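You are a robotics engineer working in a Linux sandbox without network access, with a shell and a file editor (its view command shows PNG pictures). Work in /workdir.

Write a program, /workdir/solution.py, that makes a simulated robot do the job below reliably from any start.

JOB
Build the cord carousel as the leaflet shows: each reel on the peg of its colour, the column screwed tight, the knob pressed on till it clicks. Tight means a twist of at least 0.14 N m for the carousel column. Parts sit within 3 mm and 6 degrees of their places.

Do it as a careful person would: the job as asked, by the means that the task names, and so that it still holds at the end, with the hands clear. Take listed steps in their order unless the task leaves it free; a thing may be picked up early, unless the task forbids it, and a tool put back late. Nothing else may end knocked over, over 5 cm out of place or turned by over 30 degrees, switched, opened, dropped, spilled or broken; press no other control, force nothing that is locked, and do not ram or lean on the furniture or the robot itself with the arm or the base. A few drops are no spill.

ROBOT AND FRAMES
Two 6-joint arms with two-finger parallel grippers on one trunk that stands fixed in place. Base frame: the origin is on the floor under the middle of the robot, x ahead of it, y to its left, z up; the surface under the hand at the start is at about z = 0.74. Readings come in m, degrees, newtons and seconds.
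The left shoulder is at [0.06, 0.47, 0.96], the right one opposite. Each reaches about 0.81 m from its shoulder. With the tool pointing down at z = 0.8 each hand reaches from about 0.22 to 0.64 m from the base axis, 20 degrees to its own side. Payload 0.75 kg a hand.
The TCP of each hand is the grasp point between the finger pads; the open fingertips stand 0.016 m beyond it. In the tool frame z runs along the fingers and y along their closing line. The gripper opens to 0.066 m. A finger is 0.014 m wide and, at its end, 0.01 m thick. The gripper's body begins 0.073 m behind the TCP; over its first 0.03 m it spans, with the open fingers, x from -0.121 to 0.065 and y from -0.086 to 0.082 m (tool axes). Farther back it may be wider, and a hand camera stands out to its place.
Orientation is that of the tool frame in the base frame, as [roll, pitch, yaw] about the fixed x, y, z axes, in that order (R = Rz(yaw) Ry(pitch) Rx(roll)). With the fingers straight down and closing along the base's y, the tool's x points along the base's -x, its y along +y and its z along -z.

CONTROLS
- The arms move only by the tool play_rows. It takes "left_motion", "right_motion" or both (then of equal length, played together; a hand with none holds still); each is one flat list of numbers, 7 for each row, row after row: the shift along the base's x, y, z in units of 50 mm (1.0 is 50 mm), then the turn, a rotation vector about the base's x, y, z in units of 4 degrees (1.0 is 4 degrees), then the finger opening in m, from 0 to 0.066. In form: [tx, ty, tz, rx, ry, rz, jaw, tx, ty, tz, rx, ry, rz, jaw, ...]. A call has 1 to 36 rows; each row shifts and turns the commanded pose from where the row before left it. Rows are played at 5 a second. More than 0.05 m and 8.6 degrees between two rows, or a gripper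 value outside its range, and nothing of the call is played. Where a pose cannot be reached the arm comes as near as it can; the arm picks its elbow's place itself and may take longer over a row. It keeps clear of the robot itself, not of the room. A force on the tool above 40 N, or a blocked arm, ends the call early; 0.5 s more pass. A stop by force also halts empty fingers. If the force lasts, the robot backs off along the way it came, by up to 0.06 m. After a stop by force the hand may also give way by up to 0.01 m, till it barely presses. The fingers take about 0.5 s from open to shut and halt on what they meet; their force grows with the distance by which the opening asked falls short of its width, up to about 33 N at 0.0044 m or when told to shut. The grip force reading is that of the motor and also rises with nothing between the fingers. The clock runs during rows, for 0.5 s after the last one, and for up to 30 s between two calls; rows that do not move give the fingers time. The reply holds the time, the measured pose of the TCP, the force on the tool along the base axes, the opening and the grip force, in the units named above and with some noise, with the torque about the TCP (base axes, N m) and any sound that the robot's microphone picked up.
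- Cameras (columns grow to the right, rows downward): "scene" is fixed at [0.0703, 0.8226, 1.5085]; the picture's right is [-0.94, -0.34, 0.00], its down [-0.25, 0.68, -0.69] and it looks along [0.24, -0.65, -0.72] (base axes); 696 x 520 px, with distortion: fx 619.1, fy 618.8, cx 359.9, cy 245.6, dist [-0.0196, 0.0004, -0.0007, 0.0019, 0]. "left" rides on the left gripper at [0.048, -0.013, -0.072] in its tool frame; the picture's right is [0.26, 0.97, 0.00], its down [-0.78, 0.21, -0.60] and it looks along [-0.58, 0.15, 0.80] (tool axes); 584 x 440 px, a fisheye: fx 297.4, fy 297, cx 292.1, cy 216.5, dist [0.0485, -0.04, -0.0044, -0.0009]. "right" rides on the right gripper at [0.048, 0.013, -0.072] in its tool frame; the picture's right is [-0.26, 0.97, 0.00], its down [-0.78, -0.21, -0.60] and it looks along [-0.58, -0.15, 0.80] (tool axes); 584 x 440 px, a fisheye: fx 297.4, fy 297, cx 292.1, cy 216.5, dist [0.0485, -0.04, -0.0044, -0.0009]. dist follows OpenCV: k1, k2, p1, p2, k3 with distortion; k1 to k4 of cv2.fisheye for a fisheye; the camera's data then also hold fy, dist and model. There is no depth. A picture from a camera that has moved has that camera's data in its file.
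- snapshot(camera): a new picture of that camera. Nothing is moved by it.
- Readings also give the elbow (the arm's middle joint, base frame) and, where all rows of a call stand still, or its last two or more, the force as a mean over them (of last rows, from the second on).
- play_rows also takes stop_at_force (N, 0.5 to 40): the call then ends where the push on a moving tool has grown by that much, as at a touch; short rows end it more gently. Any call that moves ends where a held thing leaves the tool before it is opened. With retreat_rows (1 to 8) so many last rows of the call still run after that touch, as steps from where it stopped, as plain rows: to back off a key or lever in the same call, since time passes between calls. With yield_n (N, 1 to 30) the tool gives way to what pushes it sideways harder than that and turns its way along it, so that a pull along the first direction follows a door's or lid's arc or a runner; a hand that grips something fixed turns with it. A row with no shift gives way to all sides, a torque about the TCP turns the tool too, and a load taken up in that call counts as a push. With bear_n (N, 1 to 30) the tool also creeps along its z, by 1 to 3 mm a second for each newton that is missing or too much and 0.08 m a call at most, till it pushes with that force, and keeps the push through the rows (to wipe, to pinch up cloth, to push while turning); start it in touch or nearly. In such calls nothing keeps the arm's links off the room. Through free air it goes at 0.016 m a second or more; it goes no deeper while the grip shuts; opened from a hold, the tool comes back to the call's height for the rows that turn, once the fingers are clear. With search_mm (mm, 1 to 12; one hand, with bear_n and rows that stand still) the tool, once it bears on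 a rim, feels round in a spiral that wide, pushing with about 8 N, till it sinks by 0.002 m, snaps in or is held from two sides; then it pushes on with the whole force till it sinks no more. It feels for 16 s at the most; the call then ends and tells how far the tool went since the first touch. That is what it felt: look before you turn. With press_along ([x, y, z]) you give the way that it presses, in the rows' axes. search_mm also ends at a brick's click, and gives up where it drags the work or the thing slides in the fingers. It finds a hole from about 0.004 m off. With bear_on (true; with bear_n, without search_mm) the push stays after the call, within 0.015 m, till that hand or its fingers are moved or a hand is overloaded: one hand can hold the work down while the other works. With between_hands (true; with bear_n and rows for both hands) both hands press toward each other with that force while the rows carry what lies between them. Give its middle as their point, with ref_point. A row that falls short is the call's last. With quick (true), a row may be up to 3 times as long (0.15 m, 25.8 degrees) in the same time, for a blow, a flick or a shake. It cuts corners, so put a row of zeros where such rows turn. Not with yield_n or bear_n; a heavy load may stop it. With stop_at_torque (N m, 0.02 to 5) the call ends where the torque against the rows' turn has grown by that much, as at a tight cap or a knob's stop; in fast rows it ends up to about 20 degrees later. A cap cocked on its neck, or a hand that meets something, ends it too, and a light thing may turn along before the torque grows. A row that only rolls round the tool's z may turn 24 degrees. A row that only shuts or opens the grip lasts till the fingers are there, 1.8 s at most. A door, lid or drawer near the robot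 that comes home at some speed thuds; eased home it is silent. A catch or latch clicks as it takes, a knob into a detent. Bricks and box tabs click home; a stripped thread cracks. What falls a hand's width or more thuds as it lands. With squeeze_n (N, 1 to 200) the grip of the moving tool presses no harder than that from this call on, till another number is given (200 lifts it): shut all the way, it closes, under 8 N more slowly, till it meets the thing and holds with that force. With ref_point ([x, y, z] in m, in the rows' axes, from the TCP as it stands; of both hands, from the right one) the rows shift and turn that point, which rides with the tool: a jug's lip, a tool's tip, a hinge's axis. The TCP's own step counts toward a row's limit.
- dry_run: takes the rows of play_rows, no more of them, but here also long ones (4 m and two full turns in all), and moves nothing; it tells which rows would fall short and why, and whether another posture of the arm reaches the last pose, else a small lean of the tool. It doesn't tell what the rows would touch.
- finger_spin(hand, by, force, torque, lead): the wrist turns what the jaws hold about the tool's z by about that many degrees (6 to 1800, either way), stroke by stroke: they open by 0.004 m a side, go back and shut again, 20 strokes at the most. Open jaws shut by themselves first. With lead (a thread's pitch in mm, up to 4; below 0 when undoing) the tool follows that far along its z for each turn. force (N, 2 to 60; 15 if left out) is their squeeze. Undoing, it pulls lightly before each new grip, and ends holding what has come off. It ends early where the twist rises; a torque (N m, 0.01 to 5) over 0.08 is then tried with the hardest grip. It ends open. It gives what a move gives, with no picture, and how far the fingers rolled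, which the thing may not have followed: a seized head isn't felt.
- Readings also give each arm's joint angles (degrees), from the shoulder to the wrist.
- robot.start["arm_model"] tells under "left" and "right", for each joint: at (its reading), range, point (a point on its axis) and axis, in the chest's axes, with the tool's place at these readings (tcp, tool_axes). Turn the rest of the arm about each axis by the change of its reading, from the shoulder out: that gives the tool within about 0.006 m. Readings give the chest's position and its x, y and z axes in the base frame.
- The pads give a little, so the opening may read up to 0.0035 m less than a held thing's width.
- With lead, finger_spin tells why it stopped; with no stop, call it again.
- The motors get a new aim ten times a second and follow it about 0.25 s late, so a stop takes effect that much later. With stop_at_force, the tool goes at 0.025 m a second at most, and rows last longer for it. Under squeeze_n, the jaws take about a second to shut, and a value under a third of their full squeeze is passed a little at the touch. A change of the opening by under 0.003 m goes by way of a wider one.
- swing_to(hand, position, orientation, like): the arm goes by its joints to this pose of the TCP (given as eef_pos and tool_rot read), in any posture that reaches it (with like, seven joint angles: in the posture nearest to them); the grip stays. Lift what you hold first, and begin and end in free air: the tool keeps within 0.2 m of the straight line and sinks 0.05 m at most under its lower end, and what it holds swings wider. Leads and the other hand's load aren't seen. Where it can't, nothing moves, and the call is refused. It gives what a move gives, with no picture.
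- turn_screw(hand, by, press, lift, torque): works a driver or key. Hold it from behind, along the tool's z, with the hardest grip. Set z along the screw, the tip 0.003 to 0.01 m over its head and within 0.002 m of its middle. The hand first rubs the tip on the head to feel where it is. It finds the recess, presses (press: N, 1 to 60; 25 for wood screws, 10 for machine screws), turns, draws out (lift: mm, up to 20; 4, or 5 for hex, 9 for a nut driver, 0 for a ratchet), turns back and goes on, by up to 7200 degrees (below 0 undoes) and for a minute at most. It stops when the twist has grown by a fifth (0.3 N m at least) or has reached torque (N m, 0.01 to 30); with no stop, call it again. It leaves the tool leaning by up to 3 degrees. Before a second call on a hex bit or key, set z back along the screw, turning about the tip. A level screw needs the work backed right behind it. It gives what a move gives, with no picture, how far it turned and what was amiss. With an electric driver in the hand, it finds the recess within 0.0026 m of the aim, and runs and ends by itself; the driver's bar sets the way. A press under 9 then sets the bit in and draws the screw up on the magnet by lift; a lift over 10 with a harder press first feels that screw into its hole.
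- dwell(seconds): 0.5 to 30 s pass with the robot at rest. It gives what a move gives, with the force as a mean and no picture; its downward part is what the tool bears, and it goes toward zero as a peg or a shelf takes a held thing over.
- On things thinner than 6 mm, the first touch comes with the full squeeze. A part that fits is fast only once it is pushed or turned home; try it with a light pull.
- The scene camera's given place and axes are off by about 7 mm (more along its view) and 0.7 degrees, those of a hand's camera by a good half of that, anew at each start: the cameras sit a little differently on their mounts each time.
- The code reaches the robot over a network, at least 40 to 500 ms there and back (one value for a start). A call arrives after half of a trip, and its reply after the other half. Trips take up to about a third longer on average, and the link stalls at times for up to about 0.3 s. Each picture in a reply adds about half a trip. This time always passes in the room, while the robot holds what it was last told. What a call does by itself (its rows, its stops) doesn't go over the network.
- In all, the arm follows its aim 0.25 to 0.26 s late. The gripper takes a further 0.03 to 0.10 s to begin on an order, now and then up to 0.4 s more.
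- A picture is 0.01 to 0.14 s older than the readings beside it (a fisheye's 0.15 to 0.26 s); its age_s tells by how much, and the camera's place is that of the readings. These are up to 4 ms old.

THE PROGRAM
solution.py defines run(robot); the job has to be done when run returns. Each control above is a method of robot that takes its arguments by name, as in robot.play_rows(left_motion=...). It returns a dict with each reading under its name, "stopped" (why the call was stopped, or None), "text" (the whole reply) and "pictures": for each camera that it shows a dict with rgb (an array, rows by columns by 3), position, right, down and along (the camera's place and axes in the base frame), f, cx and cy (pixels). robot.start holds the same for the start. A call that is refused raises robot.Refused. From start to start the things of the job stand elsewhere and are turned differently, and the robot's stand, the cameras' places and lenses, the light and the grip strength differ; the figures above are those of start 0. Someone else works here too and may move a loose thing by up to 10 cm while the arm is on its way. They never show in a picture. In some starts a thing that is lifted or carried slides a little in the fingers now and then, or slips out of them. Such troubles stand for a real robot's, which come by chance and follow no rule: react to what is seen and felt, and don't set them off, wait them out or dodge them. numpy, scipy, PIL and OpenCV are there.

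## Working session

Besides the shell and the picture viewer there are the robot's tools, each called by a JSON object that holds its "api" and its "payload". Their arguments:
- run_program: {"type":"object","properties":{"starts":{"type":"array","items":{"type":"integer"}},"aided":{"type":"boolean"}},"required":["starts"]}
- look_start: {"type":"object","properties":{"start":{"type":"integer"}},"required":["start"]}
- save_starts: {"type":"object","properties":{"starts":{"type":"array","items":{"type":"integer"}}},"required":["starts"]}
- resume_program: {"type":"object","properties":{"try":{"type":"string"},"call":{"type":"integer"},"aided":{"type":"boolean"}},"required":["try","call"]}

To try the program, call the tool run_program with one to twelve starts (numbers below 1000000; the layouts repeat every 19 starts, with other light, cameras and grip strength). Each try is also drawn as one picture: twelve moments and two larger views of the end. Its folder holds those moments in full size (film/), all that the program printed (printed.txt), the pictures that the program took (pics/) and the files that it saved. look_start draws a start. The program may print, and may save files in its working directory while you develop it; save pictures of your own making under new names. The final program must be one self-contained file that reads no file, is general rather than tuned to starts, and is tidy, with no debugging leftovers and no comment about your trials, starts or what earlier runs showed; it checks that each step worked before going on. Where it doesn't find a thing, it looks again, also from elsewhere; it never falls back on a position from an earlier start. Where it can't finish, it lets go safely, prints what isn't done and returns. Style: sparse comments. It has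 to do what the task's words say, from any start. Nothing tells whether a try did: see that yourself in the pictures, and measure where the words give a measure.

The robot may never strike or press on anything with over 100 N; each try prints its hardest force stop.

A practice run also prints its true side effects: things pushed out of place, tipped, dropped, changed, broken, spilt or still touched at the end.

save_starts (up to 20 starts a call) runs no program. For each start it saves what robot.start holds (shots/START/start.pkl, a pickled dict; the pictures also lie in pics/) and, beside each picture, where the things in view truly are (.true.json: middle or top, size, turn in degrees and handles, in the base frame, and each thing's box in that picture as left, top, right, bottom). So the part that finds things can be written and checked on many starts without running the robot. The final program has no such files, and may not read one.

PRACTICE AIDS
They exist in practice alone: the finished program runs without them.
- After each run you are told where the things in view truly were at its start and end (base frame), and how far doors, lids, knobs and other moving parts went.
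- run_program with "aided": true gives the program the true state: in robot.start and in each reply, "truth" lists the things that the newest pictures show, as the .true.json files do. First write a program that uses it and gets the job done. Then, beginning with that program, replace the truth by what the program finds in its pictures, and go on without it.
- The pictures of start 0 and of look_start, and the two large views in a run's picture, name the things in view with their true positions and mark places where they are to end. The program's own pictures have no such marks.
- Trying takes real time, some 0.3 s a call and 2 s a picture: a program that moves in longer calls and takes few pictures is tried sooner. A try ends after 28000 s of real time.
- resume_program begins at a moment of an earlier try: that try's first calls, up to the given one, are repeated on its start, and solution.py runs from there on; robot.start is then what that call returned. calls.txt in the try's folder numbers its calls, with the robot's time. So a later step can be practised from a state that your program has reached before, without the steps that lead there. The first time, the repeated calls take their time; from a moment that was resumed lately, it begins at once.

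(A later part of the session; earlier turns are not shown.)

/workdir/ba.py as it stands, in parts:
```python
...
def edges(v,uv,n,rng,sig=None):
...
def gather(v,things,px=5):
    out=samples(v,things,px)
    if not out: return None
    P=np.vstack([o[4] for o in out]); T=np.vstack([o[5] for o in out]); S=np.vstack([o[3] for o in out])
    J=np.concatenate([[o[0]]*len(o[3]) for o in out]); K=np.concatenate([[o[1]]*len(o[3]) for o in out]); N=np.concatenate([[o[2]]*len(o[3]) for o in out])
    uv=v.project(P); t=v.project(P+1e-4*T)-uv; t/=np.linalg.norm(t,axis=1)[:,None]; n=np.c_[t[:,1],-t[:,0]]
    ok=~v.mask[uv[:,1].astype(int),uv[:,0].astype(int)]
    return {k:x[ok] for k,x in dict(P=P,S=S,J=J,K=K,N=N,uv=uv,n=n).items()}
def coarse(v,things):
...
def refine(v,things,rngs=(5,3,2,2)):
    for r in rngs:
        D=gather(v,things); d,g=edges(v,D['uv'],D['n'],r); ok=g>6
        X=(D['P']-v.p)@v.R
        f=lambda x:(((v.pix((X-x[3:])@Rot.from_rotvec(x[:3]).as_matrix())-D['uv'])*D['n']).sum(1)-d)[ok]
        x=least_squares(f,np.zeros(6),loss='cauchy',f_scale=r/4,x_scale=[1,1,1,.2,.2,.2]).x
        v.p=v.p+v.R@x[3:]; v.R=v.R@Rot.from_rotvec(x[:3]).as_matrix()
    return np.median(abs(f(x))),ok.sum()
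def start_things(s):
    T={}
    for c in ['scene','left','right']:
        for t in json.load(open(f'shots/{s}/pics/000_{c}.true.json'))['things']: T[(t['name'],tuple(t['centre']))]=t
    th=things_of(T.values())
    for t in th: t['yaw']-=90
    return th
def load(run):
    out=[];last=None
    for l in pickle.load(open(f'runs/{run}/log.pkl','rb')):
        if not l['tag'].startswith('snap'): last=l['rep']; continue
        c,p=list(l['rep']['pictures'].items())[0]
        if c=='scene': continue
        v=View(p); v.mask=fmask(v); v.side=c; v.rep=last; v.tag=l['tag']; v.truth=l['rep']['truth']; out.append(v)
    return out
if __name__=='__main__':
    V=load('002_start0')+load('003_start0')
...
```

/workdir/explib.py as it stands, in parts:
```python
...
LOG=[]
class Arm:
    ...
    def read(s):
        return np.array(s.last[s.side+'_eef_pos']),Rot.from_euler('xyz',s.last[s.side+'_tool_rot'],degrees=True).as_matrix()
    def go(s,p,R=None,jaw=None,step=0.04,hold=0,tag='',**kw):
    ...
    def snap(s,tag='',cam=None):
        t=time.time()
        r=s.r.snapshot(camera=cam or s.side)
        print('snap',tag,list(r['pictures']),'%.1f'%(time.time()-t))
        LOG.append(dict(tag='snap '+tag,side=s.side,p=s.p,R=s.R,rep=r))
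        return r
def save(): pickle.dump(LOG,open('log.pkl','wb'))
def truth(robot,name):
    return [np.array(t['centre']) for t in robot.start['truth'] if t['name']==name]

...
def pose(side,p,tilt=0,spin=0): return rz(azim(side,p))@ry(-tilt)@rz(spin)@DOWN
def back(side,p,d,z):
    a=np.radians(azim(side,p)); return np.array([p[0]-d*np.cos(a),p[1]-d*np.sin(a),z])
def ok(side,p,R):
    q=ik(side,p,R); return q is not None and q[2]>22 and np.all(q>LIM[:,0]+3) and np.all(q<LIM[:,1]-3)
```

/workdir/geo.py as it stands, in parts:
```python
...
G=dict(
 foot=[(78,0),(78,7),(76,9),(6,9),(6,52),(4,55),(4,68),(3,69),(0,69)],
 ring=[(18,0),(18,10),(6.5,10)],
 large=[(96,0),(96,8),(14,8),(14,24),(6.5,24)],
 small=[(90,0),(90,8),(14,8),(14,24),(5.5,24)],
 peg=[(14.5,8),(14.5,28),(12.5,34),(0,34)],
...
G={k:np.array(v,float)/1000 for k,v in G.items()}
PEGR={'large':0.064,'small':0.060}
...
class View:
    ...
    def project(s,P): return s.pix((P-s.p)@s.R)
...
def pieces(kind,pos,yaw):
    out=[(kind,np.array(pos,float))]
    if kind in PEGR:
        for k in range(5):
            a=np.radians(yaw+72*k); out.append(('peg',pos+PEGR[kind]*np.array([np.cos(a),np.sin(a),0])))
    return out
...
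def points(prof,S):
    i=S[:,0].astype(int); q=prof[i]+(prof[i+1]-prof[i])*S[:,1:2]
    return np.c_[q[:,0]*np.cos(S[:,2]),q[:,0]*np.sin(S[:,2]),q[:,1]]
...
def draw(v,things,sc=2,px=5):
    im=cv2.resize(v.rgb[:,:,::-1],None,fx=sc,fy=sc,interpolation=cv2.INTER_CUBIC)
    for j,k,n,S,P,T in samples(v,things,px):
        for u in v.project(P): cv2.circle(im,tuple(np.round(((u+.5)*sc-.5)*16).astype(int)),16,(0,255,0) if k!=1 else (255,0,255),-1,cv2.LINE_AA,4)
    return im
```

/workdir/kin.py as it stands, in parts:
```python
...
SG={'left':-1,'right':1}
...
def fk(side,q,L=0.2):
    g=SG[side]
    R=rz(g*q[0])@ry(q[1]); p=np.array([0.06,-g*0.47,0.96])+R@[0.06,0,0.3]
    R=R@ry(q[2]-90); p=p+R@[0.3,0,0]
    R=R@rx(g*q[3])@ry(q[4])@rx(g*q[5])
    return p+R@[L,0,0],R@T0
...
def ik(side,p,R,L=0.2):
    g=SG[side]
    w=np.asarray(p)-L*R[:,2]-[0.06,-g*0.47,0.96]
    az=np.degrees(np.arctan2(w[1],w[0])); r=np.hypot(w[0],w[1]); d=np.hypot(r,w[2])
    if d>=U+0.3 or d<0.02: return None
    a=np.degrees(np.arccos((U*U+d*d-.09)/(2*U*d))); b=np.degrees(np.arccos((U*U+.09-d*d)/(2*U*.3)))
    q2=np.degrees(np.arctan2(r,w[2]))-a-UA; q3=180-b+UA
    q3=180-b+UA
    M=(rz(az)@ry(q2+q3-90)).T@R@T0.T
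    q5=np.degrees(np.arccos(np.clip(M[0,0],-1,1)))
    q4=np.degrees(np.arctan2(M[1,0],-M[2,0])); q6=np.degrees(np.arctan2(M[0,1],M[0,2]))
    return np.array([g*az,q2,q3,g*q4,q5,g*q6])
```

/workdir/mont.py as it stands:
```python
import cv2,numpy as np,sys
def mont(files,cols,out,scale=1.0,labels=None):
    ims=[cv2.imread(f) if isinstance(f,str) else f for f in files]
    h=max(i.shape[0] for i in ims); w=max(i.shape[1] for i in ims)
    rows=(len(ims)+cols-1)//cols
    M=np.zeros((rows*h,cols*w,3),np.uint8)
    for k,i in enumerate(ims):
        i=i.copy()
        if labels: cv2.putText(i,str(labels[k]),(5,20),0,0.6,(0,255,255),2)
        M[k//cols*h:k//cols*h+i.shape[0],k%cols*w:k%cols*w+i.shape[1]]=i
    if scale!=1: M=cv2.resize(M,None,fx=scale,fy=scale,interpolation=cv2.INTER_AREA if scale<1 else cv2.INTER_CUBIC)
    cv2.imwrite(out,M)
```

View /workdir/v/a.png

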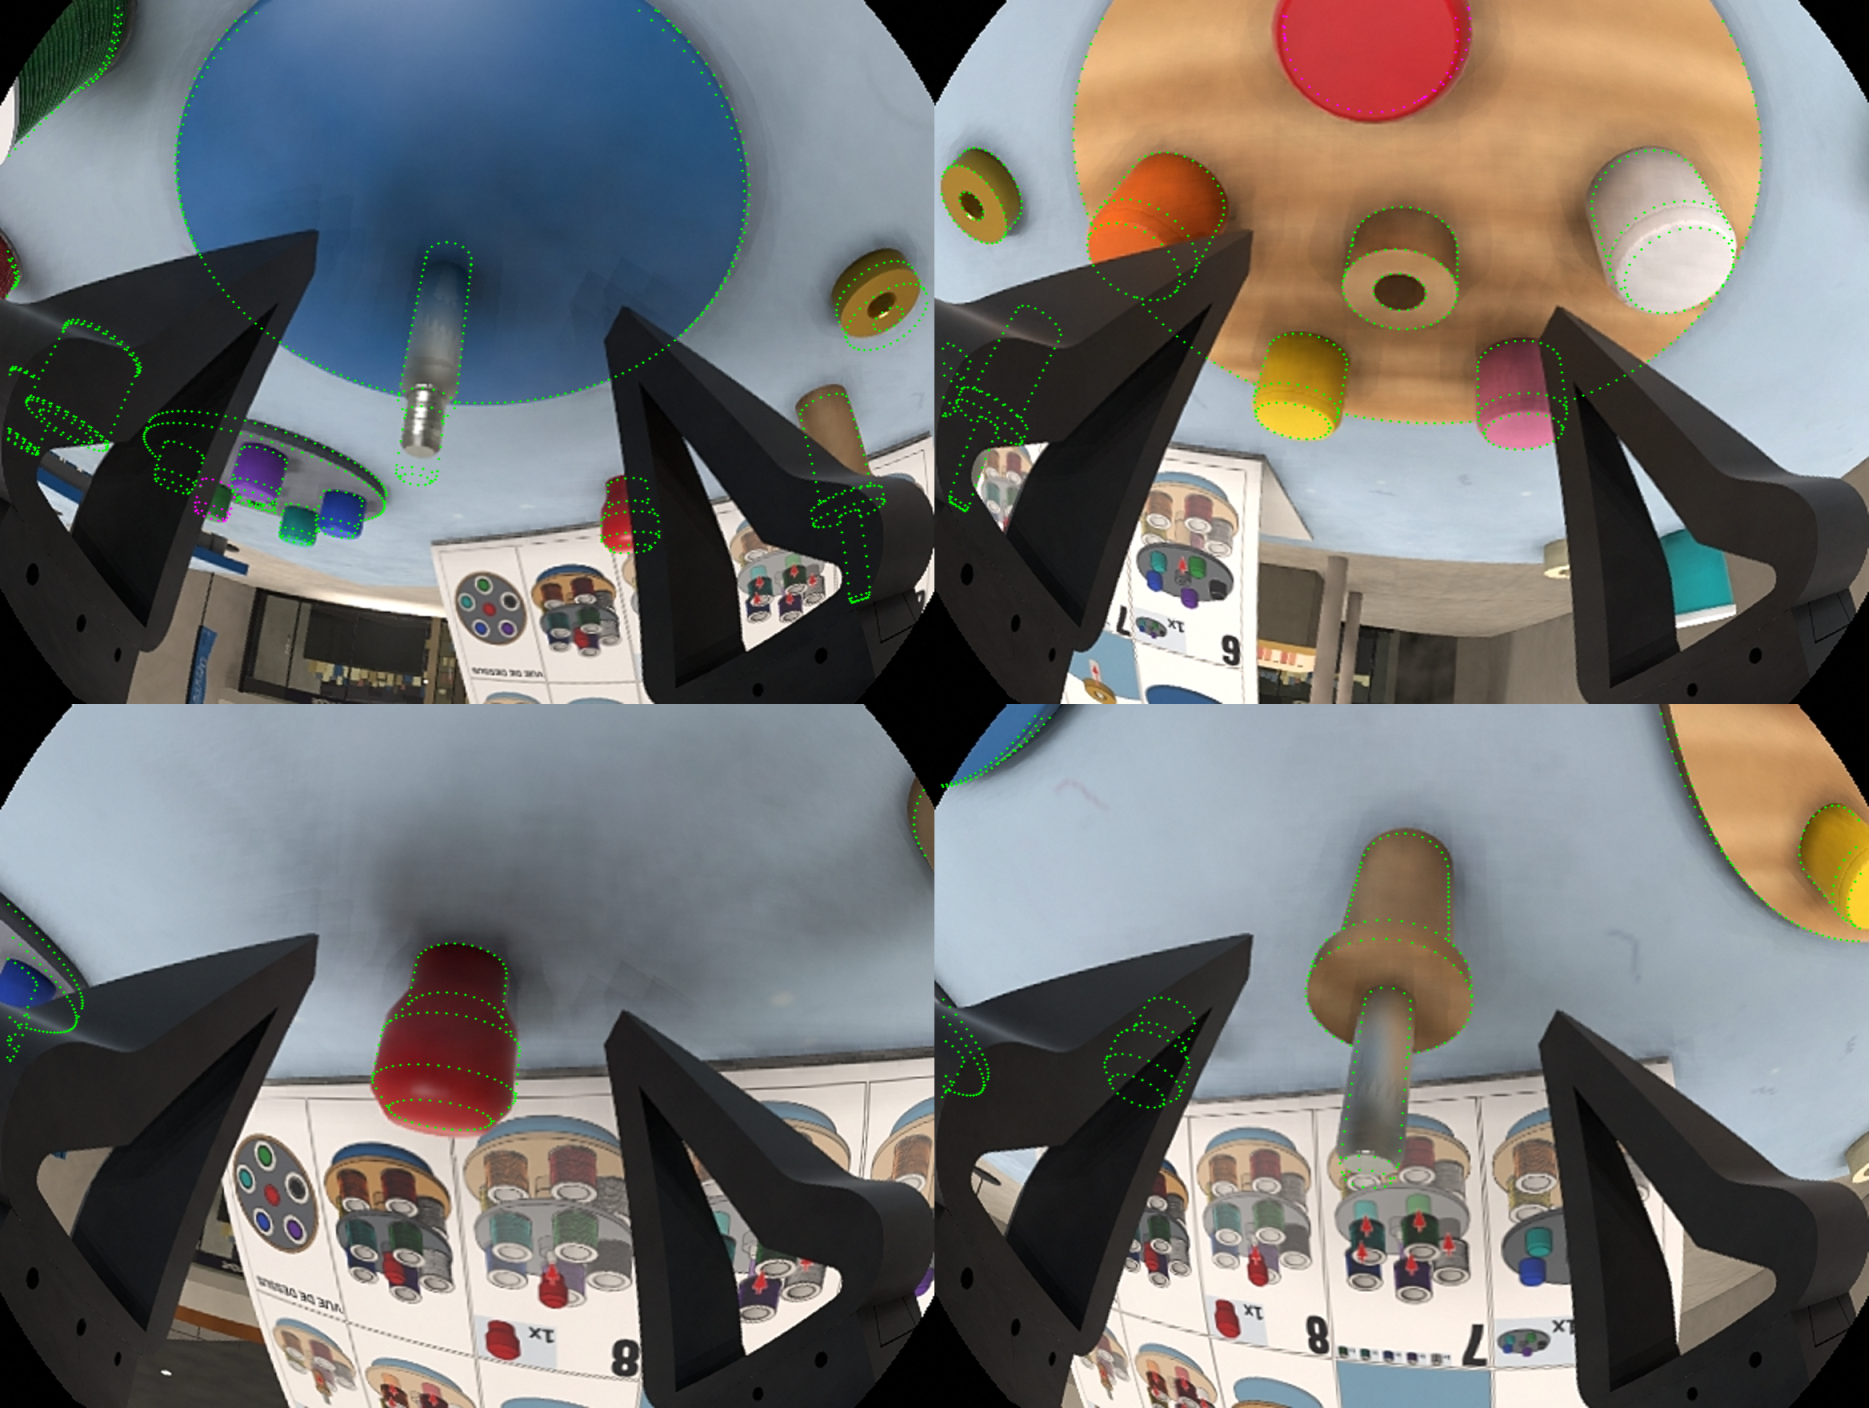

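```bash
cd /workdir; cat > ba2.py <<'E'
from ba import *
import scipy.sparse as sp, scipy.sparse.linalg as sl
# geometry as functions of named parameters (mm)
PAR=dict(fR=78,f0=2,f1=13,fr=75,f2=16,sr=6,s1=52,s2=55,tr=4,s3=69,
 rR=18,rh=10,rb=6.5, LR=96,Lh=8,Lr=14,L2=24,Lb=6.5, SR=90,Sh=8,Sr=14,S2=24,Sb=5.5,
 pr=14.5,p1=28,pt=13.3,p2=34,PL=64,PS=60, eR=24.5,ec=23.5,e1=1.5,e2=44.5,eh=46,eb=16,
 cr=13,c1=46,cR=18,c2=48,c3=54,cp=5,c4=92,ct=4,c5=93.5, kr=12,k1=14,kR=17,k2=22,k3=34,kt=12,k4=40,k5=42)
def setgeo(p):
    class O: pass
    o=O(); o.__dict__.update(p)
    g=dict(foot=[(o.fR,o.f0),(o.fR,o.f1),(o.fr,o.f2),(o.sr,o.f2),(o.sr,o.s1),(o.tr,o.s2),(o.tr,o.s3-1),(o.tr-1,o.s3),(0,o.s3)],
     ring=[(o.rR,0),(o.rR,o.rh),(o.rb,o.rh)],
     large=[(o.LR,0),(o.LR,o.Lh),(o.Lr,o.Lh),(o.Lr,o.L2),(o.Lb,o.L2)],
     small=[(o.SR,0),(o.SR,o.Sh),(o.Sr,o.Sh),(o.Sr,o.S2),(o.Sb,o.S2)],
     peg=[(o.pr,o.Lh),(o.pr,o.p1),(o.pt,o.p2),(0,o.p2)],
     reel=[(o.eR,0),(o.eR,o.e1),(o.ec,o.e1),(o.ec,o.e2),(o.eR,o.e2),(o.eR,o.eh),(o.eb,o.eh)],
     column=[(o.cr,0),(o.cr,o.c1),(o.cR,o.c2),(o.cR,o.c3),(o.cp,o.c3),(o.cp,o.c4),(o.ct,o.c5),(0,o.c5)],
     knob=[(o.kr,0),(o.kr,o.k1),(o.kR,o.k2),(o.kR,o.k3),(o.kt,o.k4),(0,o.k5)])
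    for k,v in g.items(): G[k]=np.array(v,float)/1000
    PEGR['large']=o.PL/1000; PEGR['small']=o.PS/1000
def pts(v,D):
    P=np.zeros((len(D['S']),3))
    for (j,k),m in D['grp'].items():
        n,p=pieces(v.things[j]['kind'],v.things[j]['pos'],v.things[j]['yaw'])[k]; P[m]=points(G[n],D['S'][m])+p
    return P
def run(V,things,par,its,free=True):
    names=list(par); par0=dict(par)
    for rng in its:
        setgeo(par); nT=len(things); n=len(names)+3*nT+6*len(V); H=np.zeros((n,n)); b=np.zeros(n); allr=[]
        for iv,v in enumerate(V):
            D=gather(v,v.things,4); d,g=edges(v,D['uv'],D['n'],rng); ok=g>7
            D={k:x[ok] for k,x in D.items()}; d=d[ok]; g=g[ok]
            D['grp']={jk:(D['J']==jk[0])&(D['K']==jk[1]) for jk in set(zip(D['J'],D['K']))}
            dP=np.stack([((v.project(D['P']+1e-5*e)-D['uv'])*D['n']).sum(1)/1e-5 for e in np.eye(3)],1)
            J=np.zeros((len(d),n))
            if free:
              for i,k in enumerate(names):
                setgeo({**par,k:par[k]+1e-3}); J[:,i]=((pts(v,D)-D['P'])*dP).sum(1)/1e-3
              setgeo(par)
            for j,t in enumerate(v.things):
                m=D['J']==j; c=len(names)+3*t['id']; J[m,c:c+2]=dP[m,:2]/1000
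                if t['kind'] in PEGR:
                    m&=D['K']>0; a=np.radians(t['yaw']+72*(D['K'][m]-1)); J[m,c+2]=PEGR[t['kind']]*(-np.sin(a)*dP[m,0]+np.cos(a)*dP[m,1])*np.pi/180
            c=len(names)+3*nT+6*iv; J[:,c:c+3]=-dP/1000; J[:,c+3:c+6]=-np.cross(D['P']-v.p,dP)*np.pi/180
            w=np.minimum(g/25,1)/(1+(d/(rng/5))**2)/0.5**2
            H+=J.T@(J*w[:,None]); b+=J.T@(w*d); allr.append(d); v.res=np.median(abs(d)); v.D=D; v.d=d
            H[range(c,c+6),range(c,c+6)]+=[.05]*3+[.3]*3
        for i,k in enumerate(names): H[i,i]+=.3; b[i]+=.1*(par0[k]-par[k])
        for t in things:
            c=len(names)+3*t['id']; H[range(c,c+3),range(c,c+3)]+=[100,100,1]; b[c:c+2]+=100*(t['pos0']-t['pos'])[:2]*1000
        x=np.linalg.solve(H,b); sd=np.sqrt(np.diag(np.linalg.inv(H)))
        for i,k in enumerate(names): par[k]+=x[i]
        for t in things:
            c=len(names)+3*t['id']; t['pos']=t['pos']+np.r_[x[c:c+2],0]/1000; t['yaw']+=x[c+2]
        for iv,v in enumerate(V):
            c=len(names)+3*nT+6*iv; v.p=v.p+x[c:c+3]/1000; v.R=Rot.from_rotvec(x[c+3:c+6],degrees=True).as_matrix()@v.R; v.sd=sd[c:c+6]
        print(rng,np.median(abs(np.concatenate(allr))))
    setgeo(par); print(', '.join(f'{k}={par[k]:.2f}' for k in names))
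if __name__=='__main__':
    V=pickle.load(open('V.pkl','rb')); setgeo(PAR)
    th=start_things(0); sm=[t for t in th if t['kind']=='small'][0]; sm2=dict(sm,pos=np.array([0.532,-0.161,.74])); things=th+[sm2]
    for i,t in enumerate(things): t['id']=i; t['pos0']=t['pos'].copy()
    V=[v for i,v in enumerate(V) if i not in (29,30,31,32,33)]
    for v in V:
        v.things=[sm2 if (t is sm and v.moved) else t for t in th]; v.p,v.R=v.p0.copy(),v.R0.copy(); coarse(v,v.things); refine(v,v.things)
    run(V,things,PAR,[5,5,4,4,3,3,3,2,2,2,2,2,1.5,1.5])
    for i,v in enumerate(V): print(i,v.tag,v.side,'%.2f'%v.res,'dp',(v.p-v.p0)*1000,'dr',Rot.from_matrix(v.R@v.R0.T).as_rotvec(degrees=True),v.sd)
    for t in things: print(t['kind'],(t['pos']-t['pos0'])*1000,t['yaw'])
    pickle.dump((V,things,PAR),open('V2.pkl','wb'))
    mont([draw(V[i],V[i].things) for i in (14,16,18,23)],2,'v/a.png',.8)
E
time python3 ba2.py
```

```text
5 0.6216853447258472
5 0.4191896431148052
4 0.34002381563186646
4 0.2902074530720711
3 0.24541215598583221
3 0.22279559075832367
3 0.21046550571918488
2 0.19714022427797318
2 0.19238972663879395
2 0.19011834263801575
2 0.18840369582176208
2 0.18893906474113464
1.5 0.18160870671272278
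1.5 0.17927642911672592
fR=77.40, f0=-0.81, f1=12.95, fr=77.36, f2=13.03, sr=5.94, s1=53.23, s2=56.20, tr=3.87, s3=69.29, rR=17.91, rh=9.92, rb=6.72, LR=95.90, Lh=7.95, Lr=13.92, L2=23.99, Lb=6.26, SR=90.09, Sh=7.87, Sr=13.93, S2=23.91, Sb=6.11, pr=15.06, p1=29.67, pt=13.28, p2=33.83, PL=62.95, PS=63.12, eR=24.55, ec=24.19, e1=3.76, e2=44.62, eh=44.91, eb=15.61, cr=13.94, c1=43.41, cR=17.91, c2=49.95, c3=55.91, cp=5.93, c4=93.31, ct=4.58, c5=93.41, kr=12.59, k1=9.69, kR=16.63, k2=17.88, k3=35.15, kt=13.09, k4=41.15, k5=42.00
0 snap foot left 0.17 dp [-0.1   4.44 -0.82] dr [ 1.83  0.85 -1.38] [0.14 0.1  0.08 0.02 0.03 0.01]
1 snap foot2 left 0.18 dp [ 1.14  3.84 -0.56] dr [ 1.88  1.04 -1.45] [0.1  0.08 0.07 0.02 0.03 0.01]
2 snap ring left 0.16 dp [ 0.01  2.88 -0.24] dr [ 1.38  1.61 -1.43] [0.17 0.11 0.09 0.03 0.05 0.02]
3 snap ring2 left 0.13 dp [ 0.02  2.36 -0.44] dr [ 1.4   1.62 -1.56] [0.08 0.08 0.09 0.02 0.04 0.02]
4 snap large left 0.20 dp [-0.76  1.88  0.03] dr [ 0.66  2.01 -1.53] [0.15 0.12 0.07 0.03 0.04 0.02]
5 snap large2 left 0.17 dp [-0.65  1.34  0.09] dr [ 0.71  2.05 -1.6 ] [0.1  0.09 0.06 0.02 0.04 0.02]
6 snap reel left 0.24 dp [-0.44  2.28 -0.6 ] dr [ 1.    1.78 -1.68] [0.07 0.11 0.08 0.03 0.02 0.02]
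7 snap col left 0.12 dp [-0.58  2.88 -0.2 ] dr [ 1.37  1.54 -1.42] [0.19 0.11 0.12 0.03 0.05 0.02]
8 snap col2 left 0.14 dp [ 3.99  4.16 -3.92] dr [ 2.61  0.25 -0.49] [0.07 0.06 0.09 0.02 0.04 0.02]
9 snap knob left 0.10 dp [5.3  0.25 2.19] dr [ 1.56  0.14 -0.88] [0.13 0.11 0.11 0.03 0.05 0.04]
10 snap leaf left 0.11 dp [-6.47  7.66 -2.51] dr [ 1.55  1.35 -0.95] [0.21 0.12 0.08 0.02 0.05 0.01]
11 snap leaf left 0.14 dp [-0.08  2.38  0.56] dr [ 1.24  1.45 -1.26] [0.2  0.13 0.11 0.03 0.05 0.02]
12 snap leaf left 0.16 dp [-0.72  1.74 -0.13] dr [ 0.81  1.99 -1.4 ] [0.18 0.16 0.08 0.04 0.05 0.02]
13 snap foot left 0.14 dp [2.51 5.51 0.6 ] dr [ 1.63  1.31 -1.54] [0.07 0.07 0.06 0.01 0.02 0.01]
14 snap foot left 0.17 dp [ 2.9   4.82 -2.26] dr [ 1.73  1.28 -1.69] [0.07 0.07 0.07 0.01 0.02 0.02]
15 snap big left 0.17 dp [-0.52  1.72  0.21] dr [ 0.6   2.16 -1.65] [0.09 0.08 0.05 0.02 0.03 0.02]
16 snap big left 0.18 dp [-0.13  1.1  -2.88] dr [ 0.82  1.99 -1.8 ] [0.07 0.07 0.06 0.02 0.03 0.02]
17 snap knob left 0.29 dp [ 1.64  3.25 -2.85] dr [ 1.92  1.66 -1.37] [0.28 0.2  0.24 0.07 0.18 0.06]
18 snap knob left 0.26 dp [ 1.98  0.7  -3.3 ] dr [ 2.39  2.04 -0.86] [0.27 0.44 0.39 0.13 0.26 0.18]
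19 snap small right 0.20 dp [-1.25  7.36 -6.2 ] dr [-1.07 -0.97  0.6 ] [0.18 0.16 0.12 0.04 0.05 0.04]
20 snap small right 0.20 dp [-0.65  7.07 -5.27] dr [-0.86 -0.88  0.65] [0.12 0.14 0.1  0.03 0.05 0.04]
21 snap small right 0.20 dp [ 0.4   7.84 -4.05] dr [-0.63 -0.6   1.09] [0.11 0.16 0.13 0.03 0.05 0.04]
22 snap col left 0.17 dp [0.46 3.4  0.05] dr [ 1.39  1.8  -1.26] [0.2  0.12 0.09 0.04 0.07 0.02]
23 snap col left 0.16 dp [ 0.85  3.18 -2.9 ] dr [ 1.49  1.67 -1.6 ] [0.18 0.1  0.09 0.04 0.09 0.02]
24 snap reel left 0.28 dp [0.63 0.37 0.43] dr [-0.39  2.57 -1.77] [0.25 0.24 0.16 0.06 0.07 0.03]
25 snap reel left 0.39 dp [ 2.38 -0.47  1.51] dr [-0.66  3.91 -1.55] [0.15 0.15 0.12 0.05 0.07 0.03]
26 snap reel left 0.43 dp [ 2.33 -1.38 -0.14] dr [-0.31  4.   -1.77] [0.12 0.15 0.12 0.05 0.06 0.04]
27 snap grip y right 0.27 dp [-0.22  7.84 -0.23] dr [-0.84 -0.66  0.78] [0.25 0.15 0.17 0.02 0.03 0.02]
28 snap jaw0.049 left 0.18 dp [4.09 5.8  0.33] dr [ 1.76  1.37 -1.23] [0.2  0.12 0.1  0.02 0.04 0.01]
foot [-0.18  0.17  0.  ] -181.0
ring [-0.03  0.11  0.  ] -176.0
large [-0.01 -0.3   0.  ] -175.48655550933216
reel [-0.    0.03  0.  ] -169.0
reel [0.34 0.13 0.  ] -159.0
reel [-0.05  0.03  0.  ] 12.0
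reel [-0.08 -0.03  0.  ] -231.0
reel [-0.18  0.03  0.  ] -20.0
small [ 0.32 -0.01  0.  ] -95.07865023042648
reel [-0.24  0.01  0.  ] -178.0
reel [0.01 0.08 0.  ] 57.0
reel [ 0.01 -0.06  0.  ] -1.0
reel [ 0.02 -0.05  0.  ] -77.0
reel [-0.1   0.05  0.  ] -16.0
column [-0.08 -0.25  0.  ] -182.0
knob [ 0.15 -0.09  0.  ] -146.0
small [0.09 0.14 0.  ] -94.55820951408148
real	1m24.262s
user	2m1.158s
sys	0m3.602s
```

View /workdir/v/a.png

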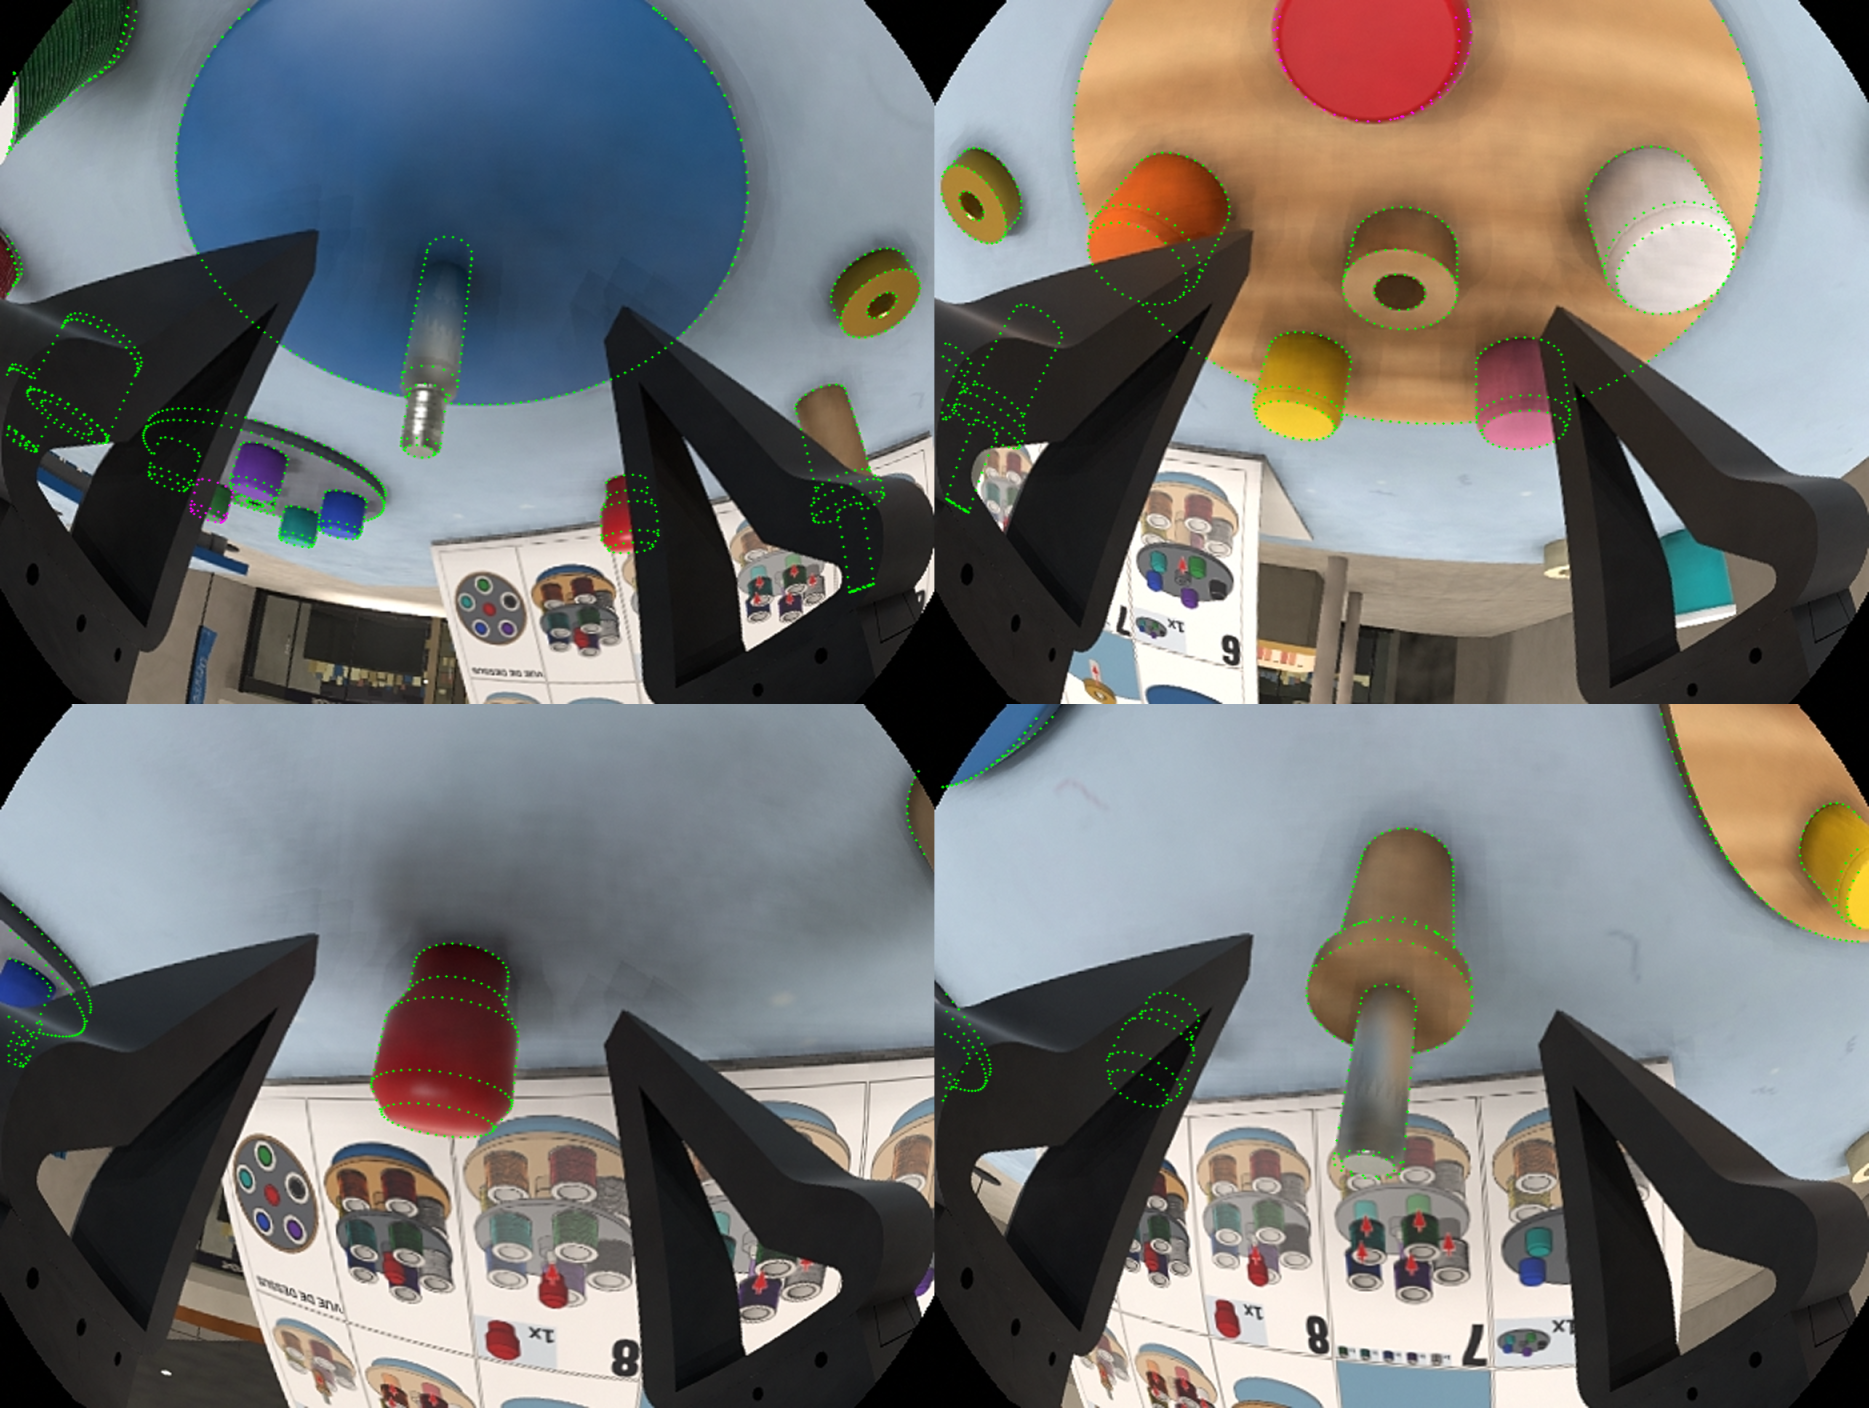

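```bash
cd /workdir; python3 - <<'E'
s=open('kin.py').read()
s=s.replace("    q3=180-b+UA\n","",1).replace("    return np.array([g*az,q2,q3,g*q4,q5,g*q6])","""    if abs(q4)>100: q4,q5,q6=q4-np.copysign(180,q4),-q5,q6-np.copysign(180,q6)
    return np.array([g*az,q2,q3,g*q4,q5,g*q6])""")
open('kin.py','w').write(s)
E
cat > em.py <<'E'
from ba import *
V,things,PAR=pickle.load(open('V2.pkl','rb'))
for side in ['left','right']:
    M=[]
    for v in V:
        if v.side!=side: continue
        Q=Rot.from_euler('xyz',v.rep[side+'_tool_rot'],degrees=True).as_matrix()
        M.append(np.r_[Q.T@(v.p0-v.rep[side+'_eef_pos'])*1000,Rot.from_matrix(Q.T@v.R0).as_euler('xyz',degrees=True)])
    M=np.array(M); print(side,M.mean(0),M.std(0))
    if side=='left': Mm=M.mean(0)
mp,mR=Mm[:3]/1000,Rot.from_euler('xyz',Mm[3:],degrees=True).as_matrix()
W=[v for i,v in enumerate(V) if v.side=='left' and i not in (17,18,24,25,26)]
for v in W:
    R=v.R0@mR.T; v.q=ik('left',v.p0-R@mp,R)
def model(x,v,mode):
    q=v.q+x[:6]
    e=np.radians(np.cumsum([v.q[1],v.q[2]-90]))
    r2=.06*np.cos(e[0])+.3*np.sin(e[0]); r3=.3*np.cos(e[1]); r5=np.hypot(*fk('left',v.q)[1][:2,2])
    if mode>0: q=q+np.array([0,x[12]*(r2+.6*r3-.4),x[13]*(r3-.25),0,x[14]*r5,0])
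    if mode>1:
        F=np.array(v.rep['left_wrist_force']); 
        J=np.array([(fk('left',v.q+np.eye(6)[i]*1e-3)[0]-fk('left',v.q)[0])/np.radians(1e-3) for i in range(6)]); tau=J@F
        q=q+np.r_[x[15:18]*tau[:3],0,0,0]
    p,R=fk('left',q)
    return p+R@(mp+x[6:9]/1000),R@Rot.from_rotvec(x[9:12],degrees=True).as_matrix()@mR
for mode in (0,1,2):
    def f(x,pr=True):
        o=[]
        for v in W:
            p,R=model(x,v,mode); o.append(np.r_[(p-v.p)*1000,5*Rot.from_matrix(R@v.R.T).as_rotvec(degrees=True)])
        return np.r_[np.ravel(o),x[:6]/5,x[6:9]/5,x[9:12]/.4,x[12:]/30] if pr else np.array(o)/[1,1,1,5,5,5]
    x=least_squares(f,np.zeros(18)).x; print(mode,x); r=f(x,False); print(r.std(0))
for v,a in zip(W,r): print(v.tag,v.q,a)
E
python3 em.py
```

```text
left [ 48.21 -12.65 -71.9  -36.67  -0.02  75.17] [0.43 0.28 0.5  0.09 0.09 0.03]
right [ 48.25  13.01 -72.05 -36.67  -0.05 104.82] [0.13 0.12 0.49 0.07 0.05 0.04]
0 [-0.13  0.68 -1.48 -0.8   2.89 -1.24  1.07 -0.74  2.62  0.38  0.01  0.01  0.    0.    0.    0.    0.    0.  ]
[1.5  1.65 1.25 0.18 0.19 0.06]
1 [-0.14  0.78 -1.56 -0.74  3.08 -1.28  1.02 -0.68  2.34  0.34 -0.1   0.01 -0.6  -3.34 -1.07  0.    0.    0.  ]
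[1.3  1.6  1.3  0.13 0.19 0.04]
2 [-0.13  0.78 -1.56 -0.73  3.08 -1.28  1.03 -0.56  2.33  0.33 -0.1   0.01 -0.59 -4.02 -1.02  0.    0.03  0.02]
[1.28 1.56 1.23 0.13 0.19 0.04]
snap foot [46.08 28.59 75.65 -0.02 76.05 46.  ] [ 0.31 -1.46  0.35 -0.06  0.13  0.07]
snap foot2 [47.17 32.3  84.91 -0.06 62.28 47.16] [-0.45 -1.46  0.38 -0.2  -0.15 -0.01]
snap ring [29.21 29.7  84.72  0.04 67.13 29.31] [-0.2   0.17 -0.45 -0.04  0.03  0.01]
snap ring2 [29.76 36.43 90.94  0.07 52.03 29.61] [-0.16  0.56 -0.31 -0.1  -0.03 -0.02]
snap large [10.68 24.25 92.93  0.39 63.89 10.53] [ 0.51  1.18  0.89  0.   -0.07  0.06]
snap large2 [10.68 29.45 96.92  0.44 53.14 10.42] [ 0.09  1.72  0.01 -0.06 -0.03  0.02]
snap reel [ 19.13   6.91 130.04   0.42  43.33  18.71] [ 0.47  0.08  0.54 -0.06  0.36  0.  ]
snap col [28.8  38.94 67.82  0.28 73.32 28.65] [-0.41  0.74 -0.44 -0.    0.04  0.08]
snap col2 [ 36.72  31.63 102.83 -40.32  27.31  69.53] [ 0.93 -0.59 -0.02 -0.09 -0.23  0.03]
snap knob [ 40.08  49.56  67.29 -16.53  50.01  49.29] [-3.29  3.04 -4.04  0.39  0.43  0.08]
snap leaf [ 36.22  62.67  14.19  -0.76 102.24  35.95] [ 3.06 -2.14  2.11 -0.08 -0.16  0.03]
snap leaf [25.57 38.21 62.26 -0.42 79.35 25.8 ] [-0.88  1.17  0.57 -0.05 -0.02  0.02]
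snap leaf [12.64 29.52 77.04  0.12 73.28 12.8 ] [-0.1   1.54  1.49 -0.02 -0.2   0.06]
snap foot [46.69 36.04 87.65  0.6  56.6  -0.7 ] [-1.4  -1.95 -1.02  0.19  0.07 -0.02]
snap foot [ 46.85  27.15 108.29   1.43  25.7   -1.57] [-0.96 -2.97 -0.82  0.13 -0.29 -0.05]
snap big [10.49 30.63 97.84  1.16 51.81 -1.28] [-0.56  1.63 -0.94  0.01  0.12  0.02]
snap big [ 10.53  22.97 116.89   2.49  21.39  -2.83] [ 0.45  1.27 -0.36  0.03 -0.   -0.01]
snap col [26.93 46.94 57.1   0.7  76.37 -0.64] [-1.61  1.05  0.18 -0.13 -0.07 -0.08]
snap col [26.98 37.48 83.91  1.45 40.16 -1.64] [ 0.42 -0.29  0.75 -0.07 -0.35 -0.01]
snap jaw0.049 [ 47.    30.89  66.36   1.01  83.49 -43.04] [-2.36 -1.76  1.22  0.16 -0.07 -0.04]
```

```bash
cd /workdir; cat > e3.py <<'E'
def run(robot):
    rng=np.random.default_rng(1)
    A={'left':Arm(robot,'left'),'right':Arm(robot,'right')}
    park={'left':[0.30,0.45,1.0],'right':[0.30,-0.45,1.0]}
    for s in A: A[s].go(park[s],pose(s,park[s]))
    foot=truth(robot,'carousel foot')[0]; small=truth(robot,'small turntable')[0]
    for s,a in A.items():
        c=foot if s=='left' else small
        p=back(s,c,0.0,0.89)
        while not ok(s,p,pose(s,p)) or ik(s,p,pose(s,p))[2]<45: p=back(s,p,0.01,0.89)
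        a.go(p,pose(s,p),hold=3); q0=ik(s,a.p,a.R)
        seq=list(np.arange(0.3,2.2,.3))+list(np.arange(1.8,-2.2,-.3))+list(np.arange(-1.8,0.1,.3))
        for k,d in enumerate(seq):
            q=q0+d*np.array([.3,1,-1,1,1,1]); a.go(*fk(s,q),hold=2,tag='stair')
            if k%3==0: a.snap('stair')
        a.last=robot.dwell(seconds=5); LOG.append(dict(tag='dwell',side=s,p=a.p,R=a.R,rep=a.last))
        n=0
        while n<16:
            p=np.array([rng.uniform(.28,.54),-SG[s]*rng.uniform(-.05,.45),rng.uniform(.88,.98)])
            Q=pose(s,p,rng.choice([0,0,10,25]),rng.uniform(-70,70))
            if not ok(s,p,Q) or not ok(s,(p+a.p)/2,Q): continue
            n+=1; a.go(p,Q,hold=4,tag='rand'); a.snap('rand')
        a.go(park[s],pose(s,park[s]))
    save()
E
cat kin.py explib.py e3.py > solution.py
```

```text
(no output)
```

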